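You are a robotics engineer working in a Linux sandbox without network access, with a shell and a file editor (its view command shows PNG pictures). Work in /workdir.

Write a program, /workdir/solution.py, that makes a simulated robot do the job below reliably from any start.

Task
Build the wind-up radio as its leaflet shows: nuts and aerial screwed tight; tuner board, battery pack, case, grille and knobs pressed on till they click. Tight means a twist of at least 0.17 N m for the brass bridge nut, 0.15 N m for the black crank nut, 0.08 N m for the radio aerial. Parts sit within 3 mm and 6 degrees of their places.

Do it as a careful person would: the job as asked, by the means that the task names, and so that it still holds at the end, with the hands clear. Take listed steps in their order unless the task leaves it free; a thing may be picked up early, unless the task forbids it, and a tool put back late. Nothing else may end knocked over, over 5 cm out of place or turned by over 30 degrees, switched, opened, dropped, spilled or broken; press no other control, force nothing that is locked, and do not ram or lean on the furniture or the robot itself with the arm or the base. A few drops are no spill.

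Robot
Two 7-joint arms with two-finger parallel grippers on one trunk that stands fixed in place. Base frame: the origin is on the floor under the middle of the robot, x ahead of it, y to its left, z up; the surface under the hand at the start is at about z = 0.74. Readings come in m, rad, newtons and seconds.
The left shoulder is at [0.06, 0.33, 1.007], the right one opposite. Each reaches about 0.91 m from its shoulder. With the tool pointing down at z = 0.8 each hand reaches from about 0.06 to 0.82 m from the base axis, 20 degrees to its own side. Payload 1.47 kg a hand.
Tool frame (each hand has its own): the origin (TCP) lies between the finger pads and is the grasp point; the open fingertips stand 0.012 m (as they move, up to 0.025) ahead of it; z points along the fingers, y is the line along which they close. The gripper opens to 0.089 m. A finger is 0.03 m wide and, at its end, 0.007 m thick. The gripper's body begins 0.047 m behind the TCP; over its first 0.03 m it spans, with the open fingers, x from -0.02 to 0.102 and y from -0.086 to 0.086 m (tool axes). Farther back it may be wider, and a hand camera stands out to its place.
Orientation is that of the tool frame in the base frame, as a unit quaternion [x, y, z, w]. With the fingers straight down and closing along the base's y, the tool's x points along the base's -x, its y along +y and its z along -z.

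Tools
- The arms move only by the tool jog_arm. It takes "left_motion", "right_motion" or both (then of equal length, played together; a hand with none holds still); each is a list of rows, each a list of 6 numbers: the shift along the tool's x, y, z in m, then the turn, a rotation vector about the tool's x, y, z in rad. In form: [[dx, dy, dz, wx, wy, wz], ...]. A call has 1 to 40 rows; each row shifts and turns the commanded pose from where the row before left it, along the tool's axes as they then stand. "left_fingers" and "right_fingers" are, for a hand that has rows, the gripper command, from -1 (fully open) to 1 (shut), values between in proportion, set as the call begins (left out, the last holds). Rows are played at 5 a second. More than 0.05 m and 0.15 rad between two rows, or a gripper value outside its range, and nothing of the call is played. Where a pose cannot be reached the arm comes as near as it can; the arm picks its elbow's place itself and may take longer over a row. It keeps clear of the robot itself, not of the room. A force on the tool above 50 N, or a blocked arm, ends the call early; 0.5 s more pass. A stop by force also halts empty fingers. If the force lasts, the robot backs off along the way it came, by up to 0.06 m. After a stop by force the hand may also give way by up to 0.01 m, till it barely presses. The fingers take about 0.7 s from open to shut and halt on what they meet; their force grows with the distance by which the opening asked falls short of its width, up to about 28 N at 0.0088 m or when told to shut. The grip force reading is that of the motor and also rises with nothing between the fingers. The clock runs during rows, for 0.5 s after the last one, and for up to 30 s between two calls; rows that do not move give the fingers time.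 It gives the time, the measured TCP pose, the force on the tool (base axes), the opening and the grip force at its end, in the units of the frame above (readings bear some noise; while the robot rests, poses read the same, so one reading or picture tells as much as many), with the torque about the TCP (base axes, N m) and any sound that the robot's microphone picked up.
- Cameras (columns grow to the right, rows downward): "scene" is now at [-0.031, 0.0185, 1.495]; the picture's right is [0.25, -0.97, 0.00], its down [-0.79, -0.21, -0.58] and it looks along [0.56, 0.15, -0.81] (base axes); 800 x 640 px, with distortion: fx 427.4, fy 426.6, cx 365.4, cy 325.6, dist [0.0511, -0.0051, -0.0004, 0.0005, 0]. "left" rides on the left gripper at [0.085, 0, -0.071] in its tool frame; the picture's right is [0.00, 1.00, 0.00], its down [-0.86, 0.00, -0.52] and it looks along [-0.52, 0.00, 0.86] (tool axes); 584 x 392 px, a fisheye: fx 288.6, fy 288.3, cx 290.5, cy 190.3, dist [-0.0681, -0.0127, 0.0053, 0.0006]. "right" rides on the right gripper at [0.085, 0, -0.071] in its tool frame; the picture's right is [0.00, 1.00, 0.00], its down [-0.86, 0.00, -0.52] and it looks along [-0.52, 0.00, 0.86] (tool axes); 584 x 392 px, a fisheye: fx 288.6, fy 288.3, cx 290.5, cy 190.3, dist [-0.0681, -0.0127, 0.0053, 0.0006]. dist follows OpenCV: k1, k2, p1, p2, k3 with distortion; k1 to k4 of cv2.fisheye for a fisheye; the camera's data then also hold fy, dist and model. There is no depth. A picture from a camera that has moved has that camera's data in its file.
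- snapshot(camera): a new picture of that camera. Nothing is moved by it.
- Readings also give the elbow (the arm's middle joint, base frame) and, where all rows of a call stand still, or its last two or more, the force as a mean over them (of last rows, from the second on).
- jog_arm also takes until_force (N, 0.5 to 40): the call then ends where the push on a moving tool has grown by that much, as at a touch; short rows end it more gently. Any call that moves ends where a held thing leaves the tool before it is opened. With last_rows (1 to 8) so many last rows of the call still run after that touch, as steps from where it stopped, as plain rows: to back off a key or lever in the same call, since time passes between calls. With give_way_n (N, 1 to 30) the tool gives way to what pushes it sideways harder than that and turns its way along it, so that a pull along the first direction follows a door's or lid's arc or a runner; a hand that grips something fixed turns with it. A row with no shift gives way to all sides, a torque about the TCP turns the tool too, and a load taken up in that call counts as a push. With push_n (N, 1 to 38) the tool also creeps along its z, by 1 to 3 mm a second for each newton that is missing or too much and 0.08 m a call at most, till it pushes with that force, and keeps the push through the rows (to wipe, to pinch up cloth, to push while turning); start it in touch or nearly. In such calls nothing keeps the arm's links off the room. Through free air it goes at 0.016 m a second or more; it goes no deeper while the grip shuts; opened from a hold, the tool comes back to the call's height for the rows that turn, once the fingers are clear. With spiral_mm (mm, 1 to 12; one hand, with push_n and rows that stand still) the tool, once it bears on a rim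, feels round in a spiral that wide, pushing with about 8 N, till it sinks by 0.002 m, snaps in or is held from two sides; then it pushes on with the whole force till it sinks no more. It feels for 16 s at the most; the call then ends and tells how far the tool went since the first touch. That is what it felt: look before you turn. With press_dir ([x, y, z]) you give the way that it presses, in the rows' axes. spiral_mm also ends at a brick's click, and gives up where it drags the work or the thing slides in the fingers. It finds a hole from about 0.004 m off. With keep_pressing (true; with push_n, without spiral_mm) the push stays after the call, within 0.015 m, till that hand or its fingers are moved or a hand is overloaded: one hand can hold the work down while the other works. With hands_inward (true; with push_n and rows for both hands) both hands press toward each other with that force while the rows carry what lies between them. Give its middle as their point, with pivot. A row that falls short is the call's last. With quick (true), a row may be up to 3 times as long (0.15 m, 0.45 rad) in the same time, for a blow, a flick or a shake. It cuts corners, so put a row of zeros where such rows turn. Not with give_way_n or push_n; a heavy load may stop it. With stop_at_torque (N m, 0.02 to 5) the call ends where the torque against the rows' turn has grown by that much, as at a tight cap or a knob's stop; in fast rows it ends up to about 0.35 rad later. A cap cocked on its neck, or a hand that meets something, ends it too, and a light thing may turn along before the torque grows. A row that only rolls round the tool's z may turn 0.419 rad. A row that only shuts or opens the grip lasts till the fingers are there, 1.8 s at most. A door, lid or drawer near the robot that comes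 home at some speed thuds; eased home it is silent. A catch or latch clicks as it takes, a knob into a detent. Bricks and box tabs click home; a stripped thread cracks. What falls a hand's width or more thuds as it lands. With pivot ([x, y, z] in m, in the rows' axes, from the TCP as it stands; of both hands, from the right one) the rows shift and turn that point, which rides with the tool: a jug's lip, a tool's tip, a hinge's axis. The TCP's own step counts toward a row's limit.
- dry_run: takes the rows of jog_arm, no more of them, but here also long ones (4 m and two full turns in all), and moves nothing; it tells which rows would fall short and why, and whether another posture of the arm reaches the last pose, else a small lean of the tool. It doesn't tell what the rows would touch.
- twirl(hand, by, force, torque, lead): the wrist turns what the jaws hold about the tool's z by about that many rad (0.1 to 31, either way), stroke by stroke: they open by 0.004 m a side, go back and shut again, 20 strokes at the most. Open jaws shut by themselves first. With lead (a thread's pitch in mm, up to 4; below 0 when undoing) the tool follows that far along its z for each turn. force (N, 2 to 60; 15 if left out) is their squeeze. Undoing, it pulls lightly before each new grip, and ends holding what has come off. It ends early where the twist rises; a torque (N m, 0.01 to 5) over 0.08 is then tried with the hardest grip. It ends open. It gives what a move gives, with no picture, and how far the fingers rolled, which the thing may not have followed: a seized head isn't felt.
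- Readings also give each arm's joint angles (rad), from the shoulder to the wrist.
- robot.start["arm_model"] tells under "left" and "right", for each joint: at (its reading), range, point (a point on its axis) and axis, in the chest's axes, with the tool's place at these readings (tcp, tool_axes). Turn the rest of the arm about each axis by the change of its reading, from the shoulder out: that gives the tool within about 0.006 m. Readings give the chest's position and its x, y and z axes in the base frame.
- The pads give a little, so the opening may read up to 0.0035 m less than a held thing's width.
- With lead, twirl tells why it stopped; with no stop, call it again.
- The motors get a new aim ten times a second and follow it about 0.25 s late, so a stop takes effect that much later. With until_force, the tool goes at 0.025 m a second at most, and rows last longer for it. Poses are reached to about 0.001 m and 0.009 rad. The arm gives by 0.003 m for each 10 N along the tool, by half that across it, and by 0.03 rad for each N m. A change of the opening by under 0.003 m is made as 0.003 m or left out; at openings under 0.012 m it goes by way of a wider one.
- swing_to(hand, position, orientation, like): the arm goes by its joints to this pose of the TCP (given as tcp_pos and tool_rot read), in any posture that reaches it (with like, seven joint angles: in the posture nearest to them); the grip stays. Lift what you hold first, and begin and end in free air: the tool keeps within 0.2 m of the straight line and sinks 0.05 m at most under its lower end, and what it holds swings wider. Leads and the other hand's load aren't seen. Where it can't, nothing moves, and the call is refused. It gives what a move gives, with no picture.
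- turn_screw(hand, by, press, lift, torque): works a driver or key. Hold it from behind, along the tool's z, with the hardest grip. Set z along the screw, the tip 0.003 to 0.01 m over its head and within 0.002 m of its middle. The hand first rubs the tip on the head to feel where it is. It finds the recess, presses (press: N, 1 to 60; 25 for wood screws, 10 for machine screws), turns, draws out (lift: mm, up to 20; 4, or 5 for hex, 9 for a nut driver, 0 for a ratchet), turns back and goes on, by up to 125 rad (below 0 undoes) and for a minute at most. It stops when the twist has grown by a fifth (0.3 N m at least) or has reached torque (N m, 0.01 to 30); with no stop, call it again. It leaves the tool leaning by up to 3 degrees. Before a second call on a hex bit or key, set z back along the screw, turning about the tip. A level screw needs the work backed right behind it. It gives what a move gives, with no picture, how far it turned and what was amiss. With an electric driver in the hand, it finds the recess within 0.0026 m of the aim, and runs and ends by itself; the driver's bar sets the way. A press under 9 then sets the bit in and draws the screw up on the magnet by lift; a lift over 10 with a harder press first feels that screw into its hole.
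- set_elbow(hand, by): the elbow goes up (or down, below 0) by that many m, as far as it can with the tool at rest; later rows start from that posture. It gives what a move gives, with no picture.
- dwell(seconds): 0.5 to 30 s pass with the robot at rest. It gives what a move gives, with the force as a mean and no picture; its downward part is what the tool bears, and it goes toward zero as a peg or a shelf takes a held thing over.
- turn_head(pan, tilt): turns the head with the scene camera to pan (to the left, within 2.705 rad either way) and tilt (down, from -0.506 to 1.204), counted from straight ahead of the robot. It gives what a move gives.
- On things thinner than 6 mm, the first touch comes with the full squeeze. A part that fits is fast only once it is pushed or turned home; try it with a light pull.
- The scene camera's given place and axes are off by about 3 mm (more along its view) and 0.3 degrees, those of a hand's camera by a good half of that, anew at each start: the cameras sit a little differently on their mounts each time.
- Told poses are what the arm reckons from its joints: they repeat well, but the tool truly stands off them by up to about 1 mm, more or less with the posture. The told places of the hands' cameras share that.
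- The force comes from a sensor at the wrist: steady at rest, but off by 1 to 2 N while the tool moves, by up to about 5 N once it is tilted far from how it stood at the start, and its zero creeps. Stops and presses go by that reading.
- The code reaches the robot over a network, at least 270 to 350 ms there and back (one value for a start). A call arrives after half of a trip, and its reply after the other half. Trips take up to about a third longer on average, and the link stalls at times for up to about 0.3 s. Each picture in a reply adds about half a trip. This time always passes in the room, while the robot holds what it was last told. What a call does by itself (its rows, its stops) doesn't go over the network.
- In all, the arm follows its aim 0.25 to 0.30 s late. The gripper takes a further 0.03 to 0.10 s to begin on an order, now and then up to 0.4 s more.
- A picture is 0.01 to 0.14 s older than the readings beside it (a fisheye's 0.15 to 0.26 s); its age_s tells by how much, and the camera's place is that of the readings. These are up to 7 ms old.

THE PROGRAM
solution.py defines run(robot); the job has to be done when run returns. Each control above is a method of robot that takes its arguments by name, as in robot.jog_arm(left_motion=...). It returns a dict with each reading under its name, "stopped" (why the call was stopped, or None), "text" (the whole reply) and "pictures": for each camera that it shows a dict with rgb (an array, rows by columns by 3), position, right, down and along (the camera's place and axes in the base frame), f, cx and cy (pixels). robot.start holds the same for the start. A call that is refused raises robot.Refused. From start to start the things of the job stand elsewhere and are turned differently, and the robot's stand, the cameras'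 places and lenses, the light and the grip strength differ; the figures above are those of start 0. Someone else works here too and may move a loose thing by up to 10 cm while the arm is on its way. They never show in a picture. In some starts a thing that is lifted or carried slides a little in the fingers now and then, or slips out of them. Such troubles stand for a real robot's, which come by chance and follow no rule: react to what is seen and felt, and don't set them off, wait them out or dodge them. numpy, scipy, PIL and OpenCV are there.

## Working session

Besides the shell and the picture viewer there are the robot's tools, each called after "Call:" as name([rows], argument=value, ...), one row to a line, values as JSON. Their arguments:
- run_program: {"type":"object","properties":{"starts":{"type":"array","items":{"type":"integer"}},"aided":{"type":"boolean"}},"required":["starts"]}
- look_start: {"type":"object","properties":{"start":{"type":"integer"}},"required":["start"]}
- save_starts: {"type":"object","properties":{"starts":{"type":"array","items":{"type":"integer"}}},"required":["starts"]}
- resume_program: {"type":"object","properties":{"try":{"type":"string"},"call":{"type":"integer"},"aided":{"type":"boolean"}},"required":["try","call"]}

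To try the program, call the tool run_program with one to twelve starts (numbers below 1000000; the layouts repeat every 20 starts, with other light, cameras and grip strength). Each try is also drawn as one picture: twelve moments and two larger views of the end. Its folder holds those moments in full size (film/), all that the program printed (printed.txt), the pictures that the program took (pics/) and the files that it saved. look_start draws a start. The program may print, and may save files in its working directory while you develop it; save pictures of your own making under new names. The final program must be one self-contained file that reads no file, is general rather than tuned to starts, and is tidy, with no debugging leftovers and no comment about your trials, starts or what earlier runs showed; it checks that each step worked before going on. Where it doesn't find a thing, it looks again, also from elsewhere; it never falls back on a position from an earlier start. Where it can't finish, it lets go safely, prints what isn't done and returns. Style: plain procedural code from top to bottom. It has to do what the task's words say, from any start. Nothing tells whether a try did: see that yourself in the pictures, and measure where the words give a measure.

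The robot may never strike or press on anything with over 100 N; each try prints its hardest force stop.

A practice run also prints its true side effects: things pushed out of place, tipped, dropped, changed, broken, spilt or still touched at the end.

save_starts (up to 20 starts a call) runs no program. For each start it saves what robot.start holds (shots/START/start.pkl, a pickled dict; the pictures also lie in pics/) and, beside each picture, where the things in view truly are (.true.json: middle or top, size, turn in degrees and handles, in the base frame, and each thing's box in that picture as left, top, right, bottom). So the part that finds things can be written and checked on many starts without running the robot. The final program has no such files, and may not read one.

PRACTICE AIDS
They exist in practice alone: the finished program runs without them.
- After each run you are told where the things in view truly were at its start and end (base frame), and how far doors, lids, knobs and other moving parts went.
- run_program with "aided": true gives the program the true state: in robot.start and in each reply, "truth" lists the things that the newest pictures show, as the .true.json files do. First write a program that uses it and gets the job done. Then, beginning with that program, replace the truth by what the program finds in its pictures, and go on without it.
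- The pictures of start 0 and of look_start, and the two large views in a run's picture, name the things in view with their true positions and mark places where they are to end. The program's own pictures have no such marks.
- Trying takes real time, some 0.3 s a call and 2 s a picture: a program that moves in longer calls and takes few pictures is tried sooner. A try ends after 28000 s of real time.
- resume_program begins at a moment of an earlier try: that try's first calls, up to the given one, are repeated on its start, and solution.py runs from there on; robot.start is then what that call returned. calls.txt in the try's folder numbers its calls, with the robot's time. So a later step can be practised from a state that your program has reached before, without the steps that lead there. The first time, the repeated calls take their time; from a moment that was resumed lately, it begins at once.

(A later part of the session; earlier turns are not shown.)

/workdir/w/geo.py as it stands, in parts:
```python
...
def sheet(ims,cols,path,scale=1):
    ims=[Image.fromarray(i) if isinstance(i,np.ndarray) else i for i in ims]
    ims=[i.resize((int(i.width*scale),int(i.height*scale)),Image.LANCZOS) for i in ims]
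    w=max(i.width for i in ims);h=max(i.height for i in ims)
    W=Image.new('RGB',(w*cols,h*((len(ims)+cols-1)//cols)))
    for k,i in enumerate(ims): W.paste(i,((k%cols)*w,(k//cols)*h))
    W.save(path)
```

View /workdir/w/a.png

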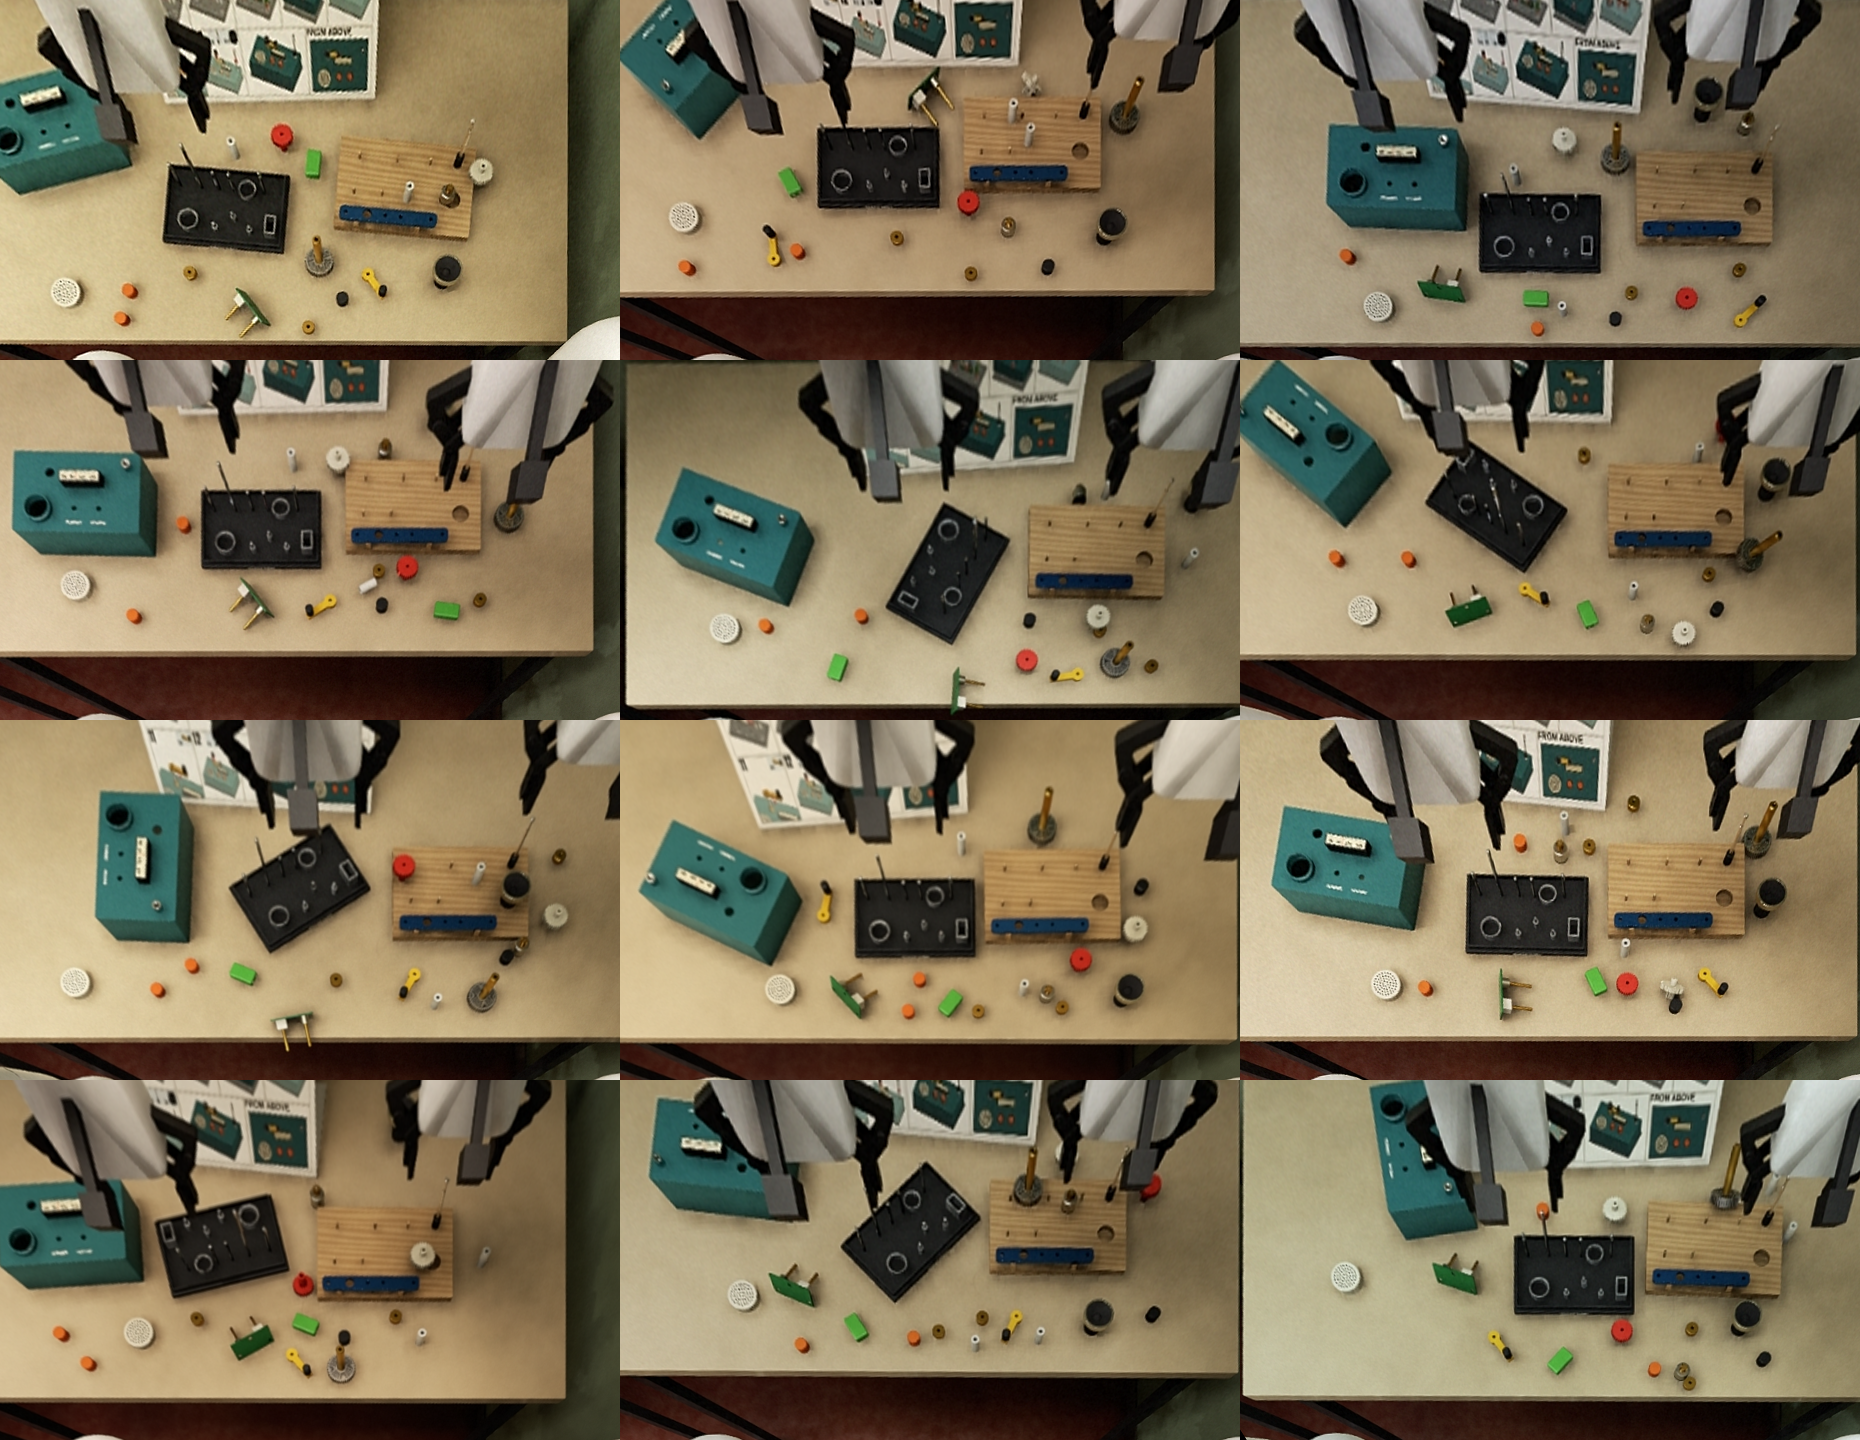

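```bash
cd /workdir/w; cat > kin.py <<'EOF'
import numpy as np
from scipy.spatial.transform import Rotation as Rot
def rot(v): return Rot.from_rotvec(v).as_matrix()
def down(yaw=0,pitch=0):
    return rot([0,0,yaw])@rot([0,-pitch,0])@np.diag([-1.,1,-1])
def fk(m,q):
    R=np.eye(3);t=np.array([0,0,1.0069]);P=[];A=[]
    for p,a,d in zip(np.array(m['point']),np.array(m['axis']),np.array(q)-m['at']):
        a=a/np.linalg.norm(a)
        P.append(R@p+t);A.append(R@a)
        r=rot(a*d); t=t+R@(p-r@p); R=R@r
    return R@m['tcp']+t,R@np.array(m['tool_axes']).T,np.array(P),np.array(A)
if __name__=='__main__':
    import pickle
    np.set_printoptions(precision=4,suppress=True)
    for s in (0,5):
      d=pickle.load(open(f'../shots/{s}/start.pkl','rb'))
      for h in ('left','right'):
        m=d['arm_model'][h]; print(h,m['at']); 
        for x in fk(m,np.zeros(7)): print(x)
    d=pickle.load(open(f'../shots/0/start.pkl','rb'))
    print(fk(d['arm_model']['left'],[-0.304, 0.559, 0.251, 1.908, -0.634, 0.101, -2.656])[0],[0.7287, 0.3384, 0.8508])
    for s in range(20):
        d=pickle.load(open(f'../shots/{s}/start.pkl','rb')); print(d['left_joint angles'],d['right_joint angles'],d['chest position'],d['head pan, tilt'])
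EOF
python3 kin.py
```

```text
left [1.05069, -0.48747, -0.59708, 2.19877, -0.27297, 1.36397, -2.57558]
[-0.041   0.3301  1.8893]
[[-1.     -0.      0.0001]
 [ 0.     -1.      0.0001]
 [ 0.0001  0.0001  1.    ]]
[[ 0.06    0.33    1.0069]
 [ 0.06    0.33    1.0069]
 [ 0.06    0.33    1.2999]
 [ 0.1125  0.3301  1.2999]
 [ 0.035   0.33    1.6424]
 [ 0.035   0.33    1.6424]
 [-0.041   0.33    1.7395]]
[[ 0.      0.     -1.    ]
 [-0.0001  1.      0.    ]
 [-0.      0.     -1.    ]
 [ 0.0001  1.     -0.    ]
 [-0.     -0.     -1.    ]
 [ 0.      1.     -0.    ]
 [-0.0001 -0.0001 -1.    ]]
right [1.25926, -0.24696, -0.71297, 2.01411, -0.16546, 1.31964, -2.53806]
[-0.0412 -0.33    1.8892]
[[-1.     -0.0001 -0.0001]
 [ 0.0001 -1.      0.0001]
 [-0.0001  0.0001  1.    ]]
[[ 0.06   -0.33    1.0069]
 [ 0.06   -0.33    1.0069]
 [ 0.06   -0.33    1.2999]
 [ 0.1125 -0.33    1.2999]
 [ 0.0349 -0.3299  1.6424]
 [ 0.0349 -0.3299  1.6424]
 [-0.0411 -0.33    1.7394]]
[[ 0.      0.      1.    ]
 [-0.      1.      0.    ]
 [-0.0001 -0.0001  1.    ]
 [-0.0001  1.     -0.    ]
 [-0.      0.      1.    ]
 [-0.      1.     -0.0001]
 [-0.0001  0.0001  1.    ]]
left [0.92782, -0.36774, -0.27663, 2.05705, -0.09931, 1.44094, -2.45934]
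[-0.0409  0.33    1.8893]
[[-1.      0.0001  0.0001]
 [-0.0001 -1.     -0.    ]
 [ 0.0001 -0.      1.    ]]
[[ 0.06    0.33    1.0069]
 [ 0.06    0.33    1.0069]
 [ 0.06    0.33    1.2999]
 [ 0.1125  0.33    1.2999]
 [ 0.0351  0.33    1.6424]
 [ 0.0351  0.33    1.6424]
 [-0.0409  0.33    1.7395]]
[[ 0.      0.     -1.    ]
 [-0.      1.      0.    ]
 [ 0.      0.     -1.    ]
 [-0.      1.     -0.    ]
 [-0.0001 -0.     -1.    ]
 [-0.0001  1.      0.    ]
 [-0.0001  0.     -1.    ]]
right [1.36153, -0.63931, -0.80931, 2.20348, -0.45204, 1.4275, -2.4103]
[-0.041  -0.3301  1.8893]
[[-1.     -0.0003  0.    ]
 [ 0.0003 -1.     -0.0001]
 [ 0.     -0.0001  1.    ]]
[[ 0.06   -0.33    1.0069]
 [ 0.06   -0.33    1.0069]
 [ 0.06   -0.33    1.2999]
 [ 0.1125 -0.33    1.3   ]
 [ 0.035  -0.33    1.6424]
 [ 0.035  -0.33    1.6424]
 [-0.041  -0.33    1.7395]]
[[ 0.      0.      1.    ]
 [ 0.0001  1.      0.    ]
 [ 0.      0.      1.    ]
 [ 0.0001  1.      0.    ]
 [-0.      0.      1.    ]
 [ 0.0002  1.      0.0001]
 [ 0.     -0.0001  1.    ]]
[0.7287 0.3391 0.851 ] [0.7287, 0.3384, 0.8508]
[1.051, -0.487, -0.597, 2.199, -0.272, 1.365, -2.576] [1.26, -0.248, -0.712, 2.014, -0.166, 1.319, -2.538] [-0.0, 0.0, 1.0069] [0.255, 0.951]
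[0.867, -0.271, -0.195, 1.899, -0.052, 1.506, -2.459] [1.555, -0.792, -0.89, 2.0, -0.592, 1.686, -2.379] [-0.0001, -0.0, 1.007] [0.126, 0.96]
[0.99, -0.428, -0.531, 2.112, -0.215, 1.407, -2.606] [1.496, -0.389, -0.881, 1.983, -0.3, 1.421, -2.442] [-0.0001, -0.0001, 1.0068] [0.264, 0.955]
[1.07, -0.44, -0.401, 2.094, -0.168, 1.457, -2.417] [1.023, -0.44, -0.363, 2.07, -0.154, 1.485, -2.436] [0.0001, -0.0, 1.0072] [0.168, 0.906]
[1.417, -0.74, -0.838, 2.229, -0.529, 1.475, -2.354] [1.051, -0.19, -0.52, 1.941, -0.096, 1.367, -2.583] [0.0, -0.0001, 1.0073] [0.065, 0.916]
[0.929, -0.368, -0.278, 2.058, -0.099, 1.442, -2.459] [1.361, -0.639, -0.81, 2.203, -0.452, 1.428, -2.41] [0.0002, -0.0001, 1.0071] [0.049, 0.96]
[0.709, -0.284, 0.106, 1.841, 0.03, 1.583, -2.33] [1.314, -0.86, -0.661, 2.08, -0.497, 1.773, -2.409] [-0.0001, -0.0001, 1.0071] [0.059, 0.974]
[1.285, -0.716, -0.747, 2.222, -0.464, 1.496, -2.431] [0.084, 0.183, 0.525, 1.403, -0.093, 1.578, -2.538] [0.0001, 0.0002, 1.007] [0.346, 0.993]
[1.262, -0.557, -0.738, 2.178, -0.372, 1.405, -2.475] [1.431, -0.456, -0.831, 2.023, -0.333, 1.445, -2.445] [-0.0, -0.0001, 1.0068] [0.14, 0.958]
[1.447, -0.684, -0.836, 2.15, -0.49, 1.499, -2.365] [1.045, -0.199, -0.525, 2.014, -0.103, 1.302, -2.585] [0.0, -0.0001, 1.007] [0.091, 0.981]
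[0.658, -0.353, -0.258, 2.059, -0.089, 1.426, -2.712] [1.037, -0.436, -0.375, 2.086, -0.155, 1.466, -2.431] [0.0002, -0.0001, 1.0068] [0.18, 0.915]
[0.67, -0.272, -0.028, 2.019, -0.007, 1.395, -2.498] [1.084, -0.597, -0.422, 2.126, -0.234, 1.571, -2.412] [0.0001, -0.0, 1.0071] [0.141, 1.021]
[1.431, -0.311, -0.841, 1.97, -0.232, 1.388, -2.484] [1.403, -0.571, -0.829, 2.147, -0.415, 1.419, -2.414] [-0.0001, -0.0001, 1.007] [0.175, 0.946]
[0.593, -0.164, 0.098, 1.866, 0.016, 1.44, -2.452] [1.354, -0.646, -0.747, 2.061, -0.422, 1.583, -2.431] [0.0, 0.0, 1.0071] [0.173, 0.956]
[0.675, -0.278, -0.038, 1.96, -0.01, 1.459, -2.501] [1.115, -0.611, -0.435, 2.08, -0.244, 1.625, -2.405] [0.0, 0.0, 1.007] [0.18, 0.946]
[1.066, -0.517, -0.407, 2.107, -0.195, 1.517, -2.423] [1.44, -0.51, -0.852, 2.101, -0.382, 1.407, -2.419] [0.0001, 0.0, 1.0069] [0.169, 0.955]
[1.168, -0.675, -0.677, 2.222, -0.405, 1.487, -2.499] [0.592, -0.108, -0.073, 1.946, -0.009, 1.304, -2.621] [-0.0, -0.0002, 1.0069] [0.232, 0.934]
[1.086, -0.518, -0.415, 2.086, -0.201, 1.536, -2.416] [1.468, -0.363, -0.878, 2.026, -0.283, 1.361, -2.457] [-0.0, -0.0, 1.0068] [0.051, 0.897]
[0.89, -0.304, -0.227, 2.042, -0.068, 1.396, -2.456] [1.339, -0.668, -0.785, 2.203, -0.457, 1.461, -2.416] [0.0001, -0.0001, 1.0069] [0.073, 0.949]
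[1.168, -0.422, -0.674, 2.154, -0.267, 1.335, -2.536] [1.019, -0.37, -0.346, 2.03, -0.122, 1.463, -2.433] [0.0001, -0.0002, 1.007] [0.218, 0.956]
```

```bash
cd /workdir/w; cat > dev0.py <<'EOF'
import numpy as np, time, json, pickle
from scipy.spatial.transform import Rotation
def rot(v): return Rotation.from_rotvec(v).as_matrix()
def down(yaw=0.,pitch=0.): return rot([0,0,yaw])@rot([0,-pitch,0])@np.diag([-1.,1,-1])
SH={'left':np.array([.06,.33,1.007]),'right':np.array([.06,-.33,1.007])}
LO=np.array([-3.054,-2.02,-3.054,-.05,-3.054,-1.658,-3.054]);HI=np.array([3.054,2.05,3.054,3.159,3.054,3.106,3.054])
def ik(h,p,R):
    q7=np.linspace(-2.95,2.95,119); c,s=np.cos(q7)[:,None],np.sin(q7)[:,None]
    x6=-R[:,0]*c+R[:,1]*s; y6=-R[:,0]*s-R[:,1]*c; z6=R[:,2]
    w=p+.076*x6-.2469*z6-SH[h]; d=np.linalg.norm(w,axis=1); u=w/d[:,None]
    L1,L2=np.hypot(.0525,.293),np.hypot(.0775,.3425); a1,a2=np.arctan2(.0525,.293),np.arctan2(.0775,.3425)
    bend=np.arccos(np.clip((d*d-L1*L1-L2*L2)/(2*L1*L2),-1,1)); q4=bend+a1+a2
    lean=np.arctan2(L2*np.sin(bend),L1+L2*np.cos(bend))+a1
    g=q4-lean
    k=(u*y6).sum(1); e1=y6-k[:,None]*u; n1=np.linalg.norm(e1,axis=1); e1/=n1[:,None]; e2=np.cross(u,e1)
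    cp=-np.cos(g)*k/(np.sin(g)*n1); e2*=-np.sign(e2[:,2:3]+1e-12)
    v=np.clip(cp,-1,1)[:,None]*e1+np.sqrt(1-np.clip(cp,-1,1)**2)[:,None]*e2
    n=np.cross(u,v); z3=np.cos(lean)[:,None]*u-np.sin(lean)[:,None]*v; z5=np.cos(g)[:,None]*u+np.sin(g)[:,None]*v
    x3=np.cross(n,z3); x4=np.cross(n,z5)
    q1=np.arctan2(z3[:,1],z3[:,0]); q2=np.arccos(np.clip(z3[:,2],-1,1)); q3=np.arctan2(n[:,2],-x3[:,2])
    flip=np.abs(q3)>np.pi/2; wrap=lambda a:(a+np.pi)%(2*np.pi)-np.pi
    q1=np.where(flip,wrap(q1+np.pi),q1);q2=np.where(flip,-q2,q2);q3=np.where(flip,wrap(q3+np.pi),q3)
    q5=np.arctan2(-(y6*x4).sum(1),(y6*n).sum(1)); q6=np.arctan2(-(x6*z5).sum(1),z5@z6)
    q=np.stack([q1,q2,q3,q4,q5,q6,q7],1)
    ok=(np.abs(cp)<1)&(d<L1+L2-.008)&(q>LO+.08).all(1)&(q<HI-.08).all(1)
    cost=np.where(ok,n[:,2]**2*4+.3*q5**2+np.maximum(np.abs(q7)-2.6,0)**2*4+(np.maximum(d-.6,0)/.04)**2,np.inf)
    i=np.argmin(cost)
    return (q[i]*([-1,1,-1,1,-1,1,-1] if h=='left' else 1),cost[i])
S={}
def init(robot): S.clear();S.update(robot.start);S['robot']=robot
def call(name,**k):
    t=time.time(); r=getattr(S['robot'],name)(**k); S.update({a:b for a,b in r.items() if a!='pictures'}); S['dt']=time.time()-t; return r
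def pose(h): return np.array(S[h+'_tcp_pos']),Rotation.from_quat(S[h+'_tool_rot']).as_matrix()
def swing(h,p,R):
    q,c=ik(h,np.array(p),R)
    k={'like':q.tolist()} if c<np.inf else {}
    return call('swing_to',hand=h,position=list(map(float,p)),orientation=Rotation.from_matrix(R).as_quat().tolist(),**k)
def rows(p0,R0,p,R,step=.04,turn=.13):
    w=Rotation.from_matrix(R0.T@R).as_rotvec(); d=np.array(p)-p0
    n=int(max(np.linalg.norm(d)/step,np.linalg.norm(w)/turn))+1
    return [list((R0@rot(w*i/n)).T@d/n)+list(w/n) for i in range(n)]
def jog(h,p,R,step=.04,still=0,**k):
    return call('jog_arm',**{h+'_motion':rows(*pose(h),p,R,step)+[[0]*6]*still},**k)
def snap(c): return S['robot'].snapshot(camera=c)
def show(h,tag=''):
    print(tag,'t',S['t'],'real %.2f'%S['dt'],S[h+'_tcp_pos'],S[h+'_tool_rot'],'F',S[h+'_force'],'w',S[h+'_grip_width'],S[h+'_grasp_force'],'stop',S['stopped'],flush=True)
def extra(r):
    return [l for l in r['text'].split('\n') if not l.startswith(('left_','right_','t:','chest','head pan'))]
EOF
python3 -c "
from dev0 import *
import kin,pickle
d=pickle.load(open('../shots/0/start.pkl','rb'))
for h in SH:
  for p,R in (([.4,.2,.9],down(1.)),([.5,-.1,.8],down(-2.,.5)),([.3,0,1.],down(0,1.5))):
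    q,c=ik(h,np.array(p),R); f=kin.fk(d['arm_model'][h],q); print(h,q.round(2),c,f[0]-p,abs(f[1]-R).max())
"
cat > ../solution.py <<'EOF'
import sys; sys.path.insert(0,'/workdir/w')
from dev0 import *
def run(robot):
    init(robot); print('begin',time.time())
    h='left'
    r=swing(h,[.45,.25,.95],down(np.pi/2)); show(h,'swing'); print(extra(r), S['left_joint angles'], ik(h,np.array([.45,.25,.95]),down(np.pi/2)))
    for i in range(2): call('dwell',seconds=.5); show(h,'dwell')
    for i in range(3):
        call('jog_arm',left_motion=[[.05,0,0,0,0,0]]*2); show(h,'jog')
        call('jog_arm',left_motion=[[-.05,0,0,0,0,0]]*2); show(h,'jog')
    for i in range(2): call('dwell',seconds=.5); show(h,'dwell')
    for i in range(3):
        call('jog_arm',left_motion=[[.0003,0,0,0,0,0]]); show(h,'tiny')
    call('jog_arm',left_motion=[[.05,0,0,0,0,0]]*2+[[0]*6]*2); show(h,'jog+2')
    call('dwell',seconds=.5); show(h,'dwell')
    r=swing(h,[.45,.25,.95],down(-np.pi/2)); show(h,'swing')
    call('dwell',seconds=.5); show(h,'dwell')
    r=swing(h,[.45,.0,1.0],down(np.pi)); show(h,'swing')
    r=swing('right',[.41,-.02-.2,.98],down(np.pi/2,np.radians(59))); show('right','swing')
    for f in (-1,-.5,0,.5,1):
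        call('jog_arm',left_motion=[[0]*6],left_fingers=f); show(h,'grip%g'%f)
        snap('left');
    swing(h,[.45,.0,1.0],down(np.pi/2))
    for f in (1,.5,0,-1):
        call('jog_arm',left_motion=[[0]*6],left_fingers=f); show(h,'grip%g'%f)
        snap('right');
    swing(h,[.45,.0,1.0],down(np.pi)); snap('right'); show(h)
    r=call('turn_head',pan=0.,tilt=.9); print(extra(r),list(r['pictures'])); snap('scene')
    print('end',time.time())
EOF
```

```text
left [ 0.28 -0.27  0.09  2.52  0.03  0.89 -1.8 ] 0.00236275105968301 [-3.43503605e-05  2.13481182e-05 -4.39810930e-05] 0.0001227106688403548
left [0.52 0.65 0.15 1.71 0.59 0.78 1.35] 0.13605161337595315 [-6.09452014e-05  4.55601760e-05 -7.43310316e-05] 8.689603249964484e-05
left [ 1.34 -0.13  0.23  2.62 -1.51  1.49 -0.65] 0.6878609607979215 [-6.88639827e-05 -7.47176020e-05  9.14948895e-06] 0.00010533135734291062
right [ 0.63  0.67  0.53  1.38 -0.34  1.18 -2.95] 0.913498724023392 [-5.49741639e-06  7.53255482e-05  9.75925835e-05] 0.0002681517620636287
right [ 0.66  0.63 -0.08  1.65 -0.22  1.3  -0.45] 0.02229153500636691 [6.43009660e-05 1.66463919e-04 8.52867251e-06] 0.0002962269692379782
right [ 1.34 -0.13  0.23  2.62 -1.51  1.49 -0.65] 0.6878609607979215 [-0.0002004   0.0001098  -0.00012079] 0.0002581062409739812
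```

Call:
run_program(starts=[1,4,10])

```text
start 1: the program ran to its end; ended at 58 s after 43 calls; force stops 0; side effects: none; picture: runs/003_start1/film.png
truly, at the start (base frame, m): radio chassis middle [0.52, 0.05, 0.796], turned -90.0 degrees; spring drum middle [0.684, -0.384, 0.78], turned -126.0 degrees; cream gear middle [0.65, 0.015, 0.757], turned -48.0 degrees; red gear middle [0.658, -0.204, 0.753], turned -84.0 degrees; small dynamo middle [0.67, -0.089, 0.756], turned -49.0 degrees; white spacer middle [0.569, -0.183, 0.771], turned -22.0 degrees; white spacer middle [0.493, -0.387, 0.771], turned 156.0 degrees; blue gear bridge middle [0.481, -0.267, 0.769], turned -86.0 degrees; small loudspeaker middle [0.358, -0.326, 0.764], turned 5.0 degrees; yellow crank middle [0.386, -0.001, 0.755], turned -100.0 degrees; brass bridge nut middle [0.338, -0.242, 0.747], turned 74.0 degrees; brass bridge nut middle [0.454, -0.111, 0.747], turned 24.0 degrees; tuner board middle [0.38, 0.174, 0.749], turned -116.0 degrees; green battery pack middle [0.301, 0.175, 0.747], turned 83.0 degrees; teal radio case middle [0.465, 0.309, 0.779], turned 1.0 degrees; speaker grille middle [0.407, 0.462, 0.747], turned 133.0 degrees
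truly, at the end (base frame, m): radio chassis middle [0.52, 0.05, 0.796], turned -90.0 degrees; spring drum middle [0.684, -0.384, 0.78], turned -126.0 degrees; cream gear middle [0.65, 0.015, 0.757], turned -48.0 degrees; red gear middle [0.658, -0.204, 0.753], turned -84.0 degrees; small dynamo middle [0.67, -0.089, 0.756], turned -49.0 degrees; white spacer middle [0.569, -0.183, 0.771], turned -22.0 degrees; white spacer middle [0.493, -0.387, 0.771], turned 156.0 degrees; blue gear bridge middle [0.481, -0.267, 0.769], turned -86.0 degrees; small loudspeaker middle [0.358, -0.326, 0.764], turned 5.0 degrees; yellow crank middle [0.386, -0.001, 0.755], turned -100.0 degrees; brass bridge nut middle [0.338, -0.242, 0.747], turned 74.0 degrees; brass bridge nut middle [0.454, -0.111, 0.747], turned 24.0 degrees; tuner board middle [0.38, 0.174, 0.749], turned -116.0 degrees; green battery pack middle [0.301, 0.175, 0.747], turned 83.0 degrees; teal radio case middle [0.465, 0.309, 0.779], turned 1.0 degrees; speaker grille middle [0.407, 0.462, 0.747], turned 133.0 degrees
9 real 0.61 [0.4499, 0.2492, 0.9496] [-0.707, 0.707, 0.0, 0.0] F [-0.1, 0.0, -0.1] w 0.0888 0.1 stop None
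dwell t 16.2 real 0.69 [0.4499, 0.2492, 0.9496] [-0.707, 0.707, 0.0, 0.0] F [0.1, -0.4, -0.2] w 0.0888 0.0 stop None
tiny t 18.0 real 0.87 [0.4499, 0.2492, 0.9495] [-0.707, 0.707, 0.0, 0.0] F [-0.1, 0.0, -0.4] w 0.0888 0.0 stop None
tiny t 19.0 real 0.97 [0.4499, 0.2492, 0.9496] [-0.707, 0.707, 0.0, 0.0] F [0.1, 0.0, -0.2] w 0.0888 0.0 stop None
tiny t 20.1 real 0.54 [0.4499, 0.2492, 0.9496] [-0.707, 0.707, 0.0, 0.0] F [0.1, 0.2, -0.3] w 0.0888 0.1 stop None
jog+2 t 21.7 real 0.91 [0.4495, 0.1491, 0.9496] [-0.707, 0.707, 0.0, 0.0] F [0.0, -0.1, -0.2] w 0.0888 0.1 stop None
dwell t 23.0 real 0.59 [0.4495, 0.1489, 0.9497] [-0.707, 0.707, 0.0, 0.0] F [0.1, -0.2, 0.0] w 0.0888 0.0 stop None
swing t 27.2 real 2.57 [0.4495, 0.25, 0.9501] [0.708, 0.707, -0.002, -0.001] F [0.0, 0.0, -0.6] w 0.0888 0.0 stop None
dwell t 28.5 real 1.16 [0.4496, 0.25, 0.9502] [0.708, 0.706, -0.001, 0.0] F [0.2, 0.0, -0.1] w 0.0888 0.1 stop None
swing t 30.7 real 1.31 [0.4502, -0.0004, 1.0003] [1.0, 0.0, -0.001, -0.001] F [-0.1, 0.2, -0.3] w 0.0888 0.0 stop None
swing t 35.4 real 2.77 [0.4099, -0.2205, 0.98] [0.616, -0.615, -0.348, -0.348] F [-0.1, 0.4, 0.4] w 0.0888 0.1 stop None
grip-1 t 36.4 real 1.22 [0.4505, -0.0001, 1.0004] [1.0, 0.001, 0.0, -0.001] F [0.2, 0.2, -0.2] w 0.0888 0.0 stop None
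grip-0.5 t 38.1 real 0.97 [0.4505, -0.0001, 1.0004] [1.0, 0.001, 0.0, -0.001] F [0.2, 0.3, -0.2] w 0.0669 0.1 stop None
grip0 t 39.7 real 0.98 [0.4505, -0.0001, 1.0004] [1.0, 0.001, 0.0, -0.001] F [-0.3, 0.0, -0.1] w 0.0441 0.0 stop None
grip0.5 t 41.4 real 0.66 [0.4505, -0.0001, 1.0004] [1.0, 0.001, 0.0, -0.001] F [0.1, -0.3, -0.2] w 0.0219 0.1 stop None
grip1 t 43.1 real 0.93 [0.4505, -0.0001, 1.0004] [1.0, 0.001, 0.0, -0.001] F [-0.1, 0.0, 0.1] w 0.0 23.0 stop None
grip1 t 47.3 real 0.66 [0.4498, 0.0004, 0.9996] [0.707, -0.707, 0.001, -0.002] F [-0.1, 0.0, -0.1] w 0.0 22.6 stop None
grip0.5 t 49.0 real 0.68 [0.4498, 0.0004, 0.9996] [0.707, -0.707, 0.001, -0.002] F [0.2, -0.2, 0.0] w 0.0219 0.1 stop None
grip0 t 50.7 real 0.70 [0.4498, 0.0004, 0.9996] [0.707, -0.707, 0.001, -0.002] F [-0.1, -0.2, -0.4] w 0.0447 0.1 stop None
grip-1 t 52.6 real 0.70 [0.4498, 0.0004, 0.9996] [0.707, -0.707, 0.001, -0.002] F [-0.2, -0.2, -0.2] w 0.0888 0.1 stop None
 t 55.8 real 1.44 [0.4501, 0.0005, 0.9997] [1.0, 0.0, -0.001, -0.001] F [0.0, -0.1, -0.1] w 0.0888 0.0 stop None
[] []
end 1798135266.0968213

start 4: the program crashed; ended at 31 s after 19 calls; force stops 0; side effects: none; picture: runs/003_start4/film.png
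truly, at the start (base frame, m): radio chassis middle [0.629, 0.166, 0.796], turned 178.0 degrees; spring drum middle [0.473, -0.105, 0.78], turned 129.0 degrees; cream gear middle [0.46, -0.324, 0.757], turned 108.0 degrees; red gear middle [0.645, -0.021, 0.757], turned 109.0 degrees; small dynamo middle [0.457, -0.017, 0.756], turned 5.0 degrees; white spacer middle [0.673, -0.073, 0.747], turned 168.0 degrees; white spacer middle [0.717, -0.081, 0.757], turned -80.0 degrees; blue gear bridge middle [0.566, -0.198, 0.769], turned -90.0 degrees; small loudspeaker middle [0.568, -0.016, 0.764], turned -69.0 degrees; yellow crank middle [0.463, 0.053, 0.755], turned 90.0 degrees; brass bridge nut middle [0.762, 0.039, 0.747], turned -14.0 degrees; brass bridge nut middle [0.451, -0.231, 0.747], turned -162.0 degrees; tuner board middle [0.352, 0.14, 0.745], turned 85.0 degrees; green battery pack middle [0.382, -0.094, 0.747], turned -162.0 degrees; teal radio case middle [0.617, 0.454, 0.779], turned -179.0 degrees; speaker grille middle [0.39, 0.329, 0.747], turned 104.0 degrees
truly, at the end (base frame, m): radio chassis middle [0.629, 0.166, 0.796], turned 178.0 degrees; spring drum middle [0.473, -0.105, 0.78], turned 129.0 degrees; cream gear middle [0.46, -0.324, 0.757], turned 108.0 degrees; red gear middle [0.645, -0.021, 0.757], turned 109.0 degrees; small dynamo middle [0.457, -0.017, 0.756], turned 5.0 degrees; white spacer middle [0.673, -0.073, 0.747], turned 168.0 degrees; white spacer middle [0.717, -0.081, 0.757], turned -80.0 degrees; blue gear bridge middle [0.566, -0.198, 0.769], turned -90.0 degrees; small loudspeaker middle [0.568, -0.016, 0.764], turned -69.0 degrees; yellow crank middle [0.463, 0.053, 0.755], turned 90.0 degrees; brass bridge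 nut middle [0.762, 0.039, 0.747], turned -14.0 degrees; brass bridge nut middle [0.451, -0.231, 0.747], turned -162.0 degrees; tuner board middle [0.352, 0.14, 0.745], turned 85.0 degrees; green battery pack middle [0.382, -0.094, 0.747], turned -162.0 degrees; teal radio case middle [0.617, 0.454, 0.779], turned -179.0 degrees; speaker grille middle [0.39, 0.329, 0.747], turned 104.0 degrees
.9 real 0.70 [0.4497, 0.1496, 0.9508] [0.708, -0.706, -0.001, -0.001] F [-0.1, 0.1, 0.1] w 0.0888 0.1 stop None
jog t 10.2 real 0.64 [0.4497, 0.2504, 0.9501] [-0.707, 0.707, -0.002, -0.001] F [0.2, 0.0, -0.3] w 0.0888 0.0 stop None
jog t 12.3 real 1.10 [0.4499, 0.151, 0.9498] [0.708, -0.707, 0.0, 0.0] F [-0.1, 0.1, -0.3] w 0.0888 0.1 stop None
jog t 14.4 real 1.38 [0.4495, 0.2491, 0.9503] [0.708, -0.707, 0.0, 0.0] F [0.0, -0.1, -0.1] w 0.0888 0.0 stop None
dwell t 15.7 real 0.58 [0.4496, 0.2492, 0.9503] [0.708, -0.707, 0.0, 0.0] F [0.1, -0.1, -0.2] w 0.0888 0.0 stop None
dwell t 17.2 real 0.62 [0.4496, 0.2492, 0.9503] [0.708, -0.707, 0.0, 0.0] F [0.2, -0.2, -0.2] w 0.0888 0.2 stop None
tiny t 19.1 real 1.19 [0.4496, 0.2494, 0.9503] [0.708, -0.707, 0.0, 0.0] F [0.1, -0.2, -0.2] w 0.0888 0.1 stop None
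tiny t 20.2 real 1.28 [0.4496, 0.2493, 0.9503] [0.708, -0.707, 0.0, 0.0] F [0.0, -0.1, -0.2] w 0.0888 0.1 stop None
tiny t 21.2 real 0.54 [0.4496, 0.2493, 0.9503] [0.708, -0.707, 0.0, 0.0] F [-0.1, -0.3, -0.2] w 0.0888 0.1 stop None
jog+2 t 22.9 real 0.87 [0.4496, 0.149, 0.9499] [0.708, -0.707, 0.0, 0.0] F [0.0, 0.0, -0.3] w 0.0888 0.0 stop None
dwell t 24.3 real 0.78 [0.4496, 0.1493, 0.95] [0.708, -0.707, 0.0, 0.0] F [0.0, -0.1, -0.3] w 0.0888 0.0 stop None
swing t 28.6 real 2.74 [0.4501, 0.2501, 0.9502] [0.706, 0.708, 0.0, 0.0] F [0.2, 0.0, -0.1] w 0.0888 0.1 stop None
dwell t 30.0 real 0.81 [0.4501, 0.2503, 0.9499] [0.706, 0.708, 0.001, -0.001] F [0.2, 0.0, -0.3] w 0.0888 0.0 stop None
Traceback (most recent call last):
  File "solution.py", line 18, in run
    r=swing(h,[.45,.0,1.0],down(np.pi)); show(h,'swing')
  File "/workdir/w/dev0.py", line 37, in swing
    return call('swing_to',hand=h,position=list(map(float,p)),orientation=Rotation.from_matrix(R).as_quat().tolist(),**k)
  File "/workdir/w/dev0.py", line 32, in call
    t=time.time(); r=getattr(S['robot'],name)(**k); S.update({a:b for a,b in r.items() if a!='pictures'}); S['dt']=time.time()-t; return r
                     ~~~~~~~~~~~~~~~~~~~~~~~~^^^^^
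Refused: it found no way there; nothing moved

start 10: the program ran to its end; ended at 63 s after 43 calls; force stops 0; side effects: none; picture: runs/003_start10/film.png
truly, at the start (base frame, m): radio chassis middle [0.57, 0.2, 0.796], turned -90.0 degrees; spring drum middle [0.596, -0.299, 0.78], turned -155.0 degrees; cream gear middle [0.7, 0.045, 0.757], turned 21.0 degrees; red gear middle [0.479, -0.091, 0.757], turned -23.0 degrees; small dynamo middle [0.724, -0.049, 0.756], turned 109.0 degrees; white spacer middle [0.7, 0.136, 0.757], turned 171.0 degrees; white spacer middle [0.457, -0.014, 0.747], turned 29.0 degrees; blue gear bridge middle [0.542, -0.076, 0.769], turned -90.0 degrees; small loudspeaker middle [0.788, -0.151, 0.764], turned 123.0 degrees; yellow crank middle [0.415, 0.08, 0.755], turned 123.0 degrees; brass bridge nut middle [0.486, -0.036, 0.747], turned -101.0 degrees; brass bridge nut middle [0.427, -0.24, 0.747], turned -177.0 degrees; tuner board middle [0.409, 0.227, 0.749], turned -143.0 degrees; green battery pack middle [0.406, -0.173, 0.747], turned 82.0 degrees; teal radio case middle [0.598, 0.534, 0.779], turned -91.0 degrees; speaker grille middle [0.457, 0.573, 0.747], turned 18.0 degrees
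truly, at the end (base frame, m): radio chassis middle [0.57, 0.2, 0.796], turned -90.0 degrees; spring drum middle [0.596, -0.299, 0.78], turned -155.0 degrees; cream gear middle [0.7, 0.045, 0.757], turned 21.0 degrees; red gear middle [0.479, -0.091, 0.757], turned -23.0 degrees; small dynamo middle [0.724, -0.049, 0.756], turned 109.0 degrees; white spacer middle [0.7, 0.136, 0.757], turned 171.0 degrees; white spacer middle [0.457, -0.014, 0.747], turned 29.0 degrees; blue gear bridge middle [0.542, -0.076, 0.769], turned -90.0 degrees; small loudspeaker middle [0.788, -0.151, 0.764], turned 123.0 degrees; yellow crank middle [0.415, 0.08, 0.755], turned 123.0 degrees; brass bridge nut middle [0.486, -0.036, 0.747], turned -101.0 degrees; brass bridge nut middle [0.427, -0.24, 0.747], turned -177.0 degrees; tuner board middle [0.409, 0.227, 0.749], turned -143.0 degrees; green battery pack middle [0.406, -0.173, 0.747], turned 82.0 degrees; teal radio case middle [0.598, 0.534, 0.779], turned -91.0 degrees; speaker grille middle [0.457, 0.573, 0.747], turned 18.0 degrees
well t 18.0 real 1.15 [0.4499, 0.2494, 0.9498] [-0.706, 0.708, 0.0, 0.001] F [0.0, 0.0, -0.1] w 0.0887 0.0 stop None
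dwell t 19.3 real 0.71 [0.4499, 0.2494, 0.9498] [-0.706, 0.708, 0.0, 0.001] F [0.1, 0.1, 0.1] w 0.0887 0.0 stop None
tiny t 21.2 real 0.93 [0.4499, 0.2494, 0.9498] [-0.706, 0.708, 0.0, 0.001] F [-0.1, 0.0, 0.0] w 0.0887 0.1 stop None
tiny t 22.3 real 0.56 [0.4499, 0.2493, 0.9498] [-0.706, 0.708, 0.0, 0.001] F [-0.1, 0.0, 0.1] w 0.0887 0.1 stop None
tiny t 23.3 real 0.98 [0.4499, 0.2493, 0.9498] [-0.706, 0.708, 0.0, 0.001] F [0.1, 0.2, 0.2] w 0.0887 0.1 stop None
jog+2 t 25.0 real 0.87 [0.4496, 0.1492, 0.9499] [-0.706, 0.708, 0.0, 0.001] F [-0.2, 0.0, 0.1] w 0.0887 0.1 stop None
dwell t 26.3 real 0.61 [0.4496, 0.149, 0.95] [-0.706, 0.708, 0.0, 0.001] F [0.1, -0.1, 0.1] w 0.0887 0.0 stop None
swing t 30.6 real 2.18 [0.4497, 0.2501, 0.9502] [0.708, 0.706, 0.0, 0.003] F [0.0, -0.1, 0.4] w 0.0887 0.1 stop None
dwell t 31.9 real 1.29 [0.4497, 0.25, 0.9502] [0.708, 0.706, 0.0, 0.003] F [0.1, 0.1, 0.1] w 0.0887 0.1 stop None
swing t 34.1 real 1.22 [0.4504, -0.0003, 1.0001] [1.0, -0.001, -0.001, 0.0] F [0.0, -0.1, 0.3] w 0.0887 0.1 stop None
swing t 38.9 real 2.43 [0.4102, -0.22, 0.9803] [0.616, -0.614, -0.349, -0.349] F [-0.3, -0.1, 0.2] w 0.0887 0.0 stop None
grip-1 t 39.9 real 1.01 [0.4505, -0.0001, 1.0] [1.0, 0.001, -0.002, 0.001] F [0.2, -0.1, 0.2] w 0.0887 0.1 stop None
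grip-0.5 t 41.6 real 0.83 [0.4505, -0.0001, 1.0] [1.0, 0.001, -0.002, 0.001] F [0.3, 0.2, 0.4] w 0.0666 0.1 stop None
grip0 t 43.8 real 0.83 [0.4505, -0.0001, 1.0] [1.0, 0.001, -0.002, 0.001] F [0.0, -0.1, 0.2] w 0.0439 0.1 stop None
grip0.5 t 45.5 real 1.05 [0.4505, -0.0001, 1.0] [1.0, 0.001, -0.002, 0.001] F [0.1, 0.0, 0.1] w 0.0221 0.0 stop None
grip1 t 47.2 real 0.70 [0.4505, -0.0001, 1.0] [1.0, 0.001, -0.002, 0.001] F [0.2, -0.1, 0.2] w 0.0 22.7 stop None
grip1 t 51.5 real 1.03 [0.4498, 0.0004, 1.0002] [0.708, -0.706, -0.001, -0.001] F [0.0, -0.1, 0.3] w 0.0 22.7 stop None
grip0.5 t 53.2 real 0.81 [0.4498, 0.0004, 1.0002] [0.708, -0.706, -0.001, -0.001] F [-0.2, -0.4, 0.3] w 0.0221 0.0 stop None
grip0 t 55.2 real 0.71 [0.4498, 0.0004, 1.0002] [0.708, -0.706, -0.001, -0.001] F [0.0, 0.0, 0.2] w 0.0449 0.1 stop None
grip-1 t 57.1 real 0.96 [0.4498, 0.0004, 1.0002] [0.708, -0.706, -0.001, -0.001] F [-0.1, -0.3, 0.3] w 0.0887 0.0 stop None
 t 60.4 real 1.36 [0.45, 0.0006, 1.0002] [1.0, 0.002, -0.001, 0.001] F [0.4, -0.1, 0.1] w 0.0887 0.0 stop None
[] []
end 1798135266.6331615
```

```bash
cd /workdir/w; head -14 ../runs/003_start1/printed.txt | cut -c1-250; head -1 ../runs/003_start*/printed.txt; python3 -c "
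from geo import *
import glob
f=sorted(glob.glob('../runs/003_start10/pics/0*_left.png'))[1:]+sorted(glob.glob('../runs/003_start10/pics/0*_right.png'))[1:]
print(f)
sheet([Image.open(x) for x in f[:1]+f[2:3]+f[4:]],3,'a.png')
"
```

```text
begin 1798135220.1731052
swing t 2.1 real 1.25 [0.4495, 0.2506, 0.9498] [-0.706, 0.708, 0.001, -0.003] F [0.0, 0.1, 0.2] w 0.0888 0.1 stop None
[] [0.307, -0.218, -0.103, 2.321, -0.021, 1.04, -1.354] (array([ 0.296365  , -0.21910501, -0.08911564,  2.32265713, -0.02246801,
        1.03730903, -1.35      ]), np.float64(0.0016482358842425412))
dwell t 3.4 real 0.76 [0.4496, 0.2501, 0.9501] [-0.706, 0.708, 0.0, -0.002] F [-0.2, 0.0, 0.1] w 0.0888 0.3 stop None
dwell t 4.7 real 0.59 [0.4496, 0.2501, 0.9501] [-0.706, 0.708, 0.0, -0.002] F [-0.1, 0.0, -0.2] w 0.0888 0.0 stop None
jog t 6.0 real 0.85 [0.45, 0.15, 0.9504] [-0.706, 0.708, 0.001, -0.001] F [0.1, 0.1, -0.2] w 0.0888 0.1 stop None
jog t 7.2 real 1.20 [0.4492, 0.2498, 0.9495] [-0.706, 0.708, -0.001, -0.002] F [-0.3, 0.1, -0.3] w 0.0888 0.0 stop None
jog t 8.4 real 0.67 [0.4501, 0.1503, 0.9503] [0.707, -0.707, -0.001, 0.001] F [0.4, -0.3, 0.2] w 0.0888 0.1 stop None
jog t 9.6 real 0.66 [0.4499, 0.2498, 0.9496] [-0.706, 0.708, -0.002, 0.0] F [0.1, -0.2, 0.3] w 0.0888 0.0 stop None
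jog t 11.6 real 1.36 [0.4503, 0.1514, 0.9501] [-0.707, 0.707, 0.0, 0.0] F [-0.1, 0.0, 0.1] w 0.0888 0.1 stop None
jog t 13.6 real 1.53 [0.4499, 0.2491, 0.9495] [-0.707, 0.707, 0.0, 0.0] F [-0.3, 0.1, -0.3] w 0.0888 0.0 stop None
dwell t 14.9 real 0.61 [0.4499, 0.2492, 0.9496] [-0.707, 0.707, 0.0, 0.0] F [-0.1, 0.0, -0.1] w 0.0888 0.1 stop None
dwell t 16.2 real 0.69 [0.4499, 0.2492, 0.9496] [-0.707, 0.707, 0.0, 0.0] F [0.1, -0.4, -0.2] w 0.0888 0.0 stop None
==> ../runs/003_start1/printed.txt <==
begin 1798135220.1731052

==> ../runs/003_start10/printed.txt <==
begin 1798135221.1947427

==> ../runs/003_start4/printed.txt <==
begin 1798135220.7598746
['../runs/003_start10/pics/028_left.png', '../runs/003_start10/pics/030_left.png', '../runs/003_start10/pics/032_left.png', '../runs/003_start10/pics/035_left.png', '../runs/003_start10/pics/037_left.png', '../runs/003_start10/pics/041_right.png', '../runs/003_start10/pics/043_right.png', '../runs/003_start10/pics/045_right.png', '../runs/003_start10/pics/048_right.png', '../runs/003_start10/pics/050_right.png']
```

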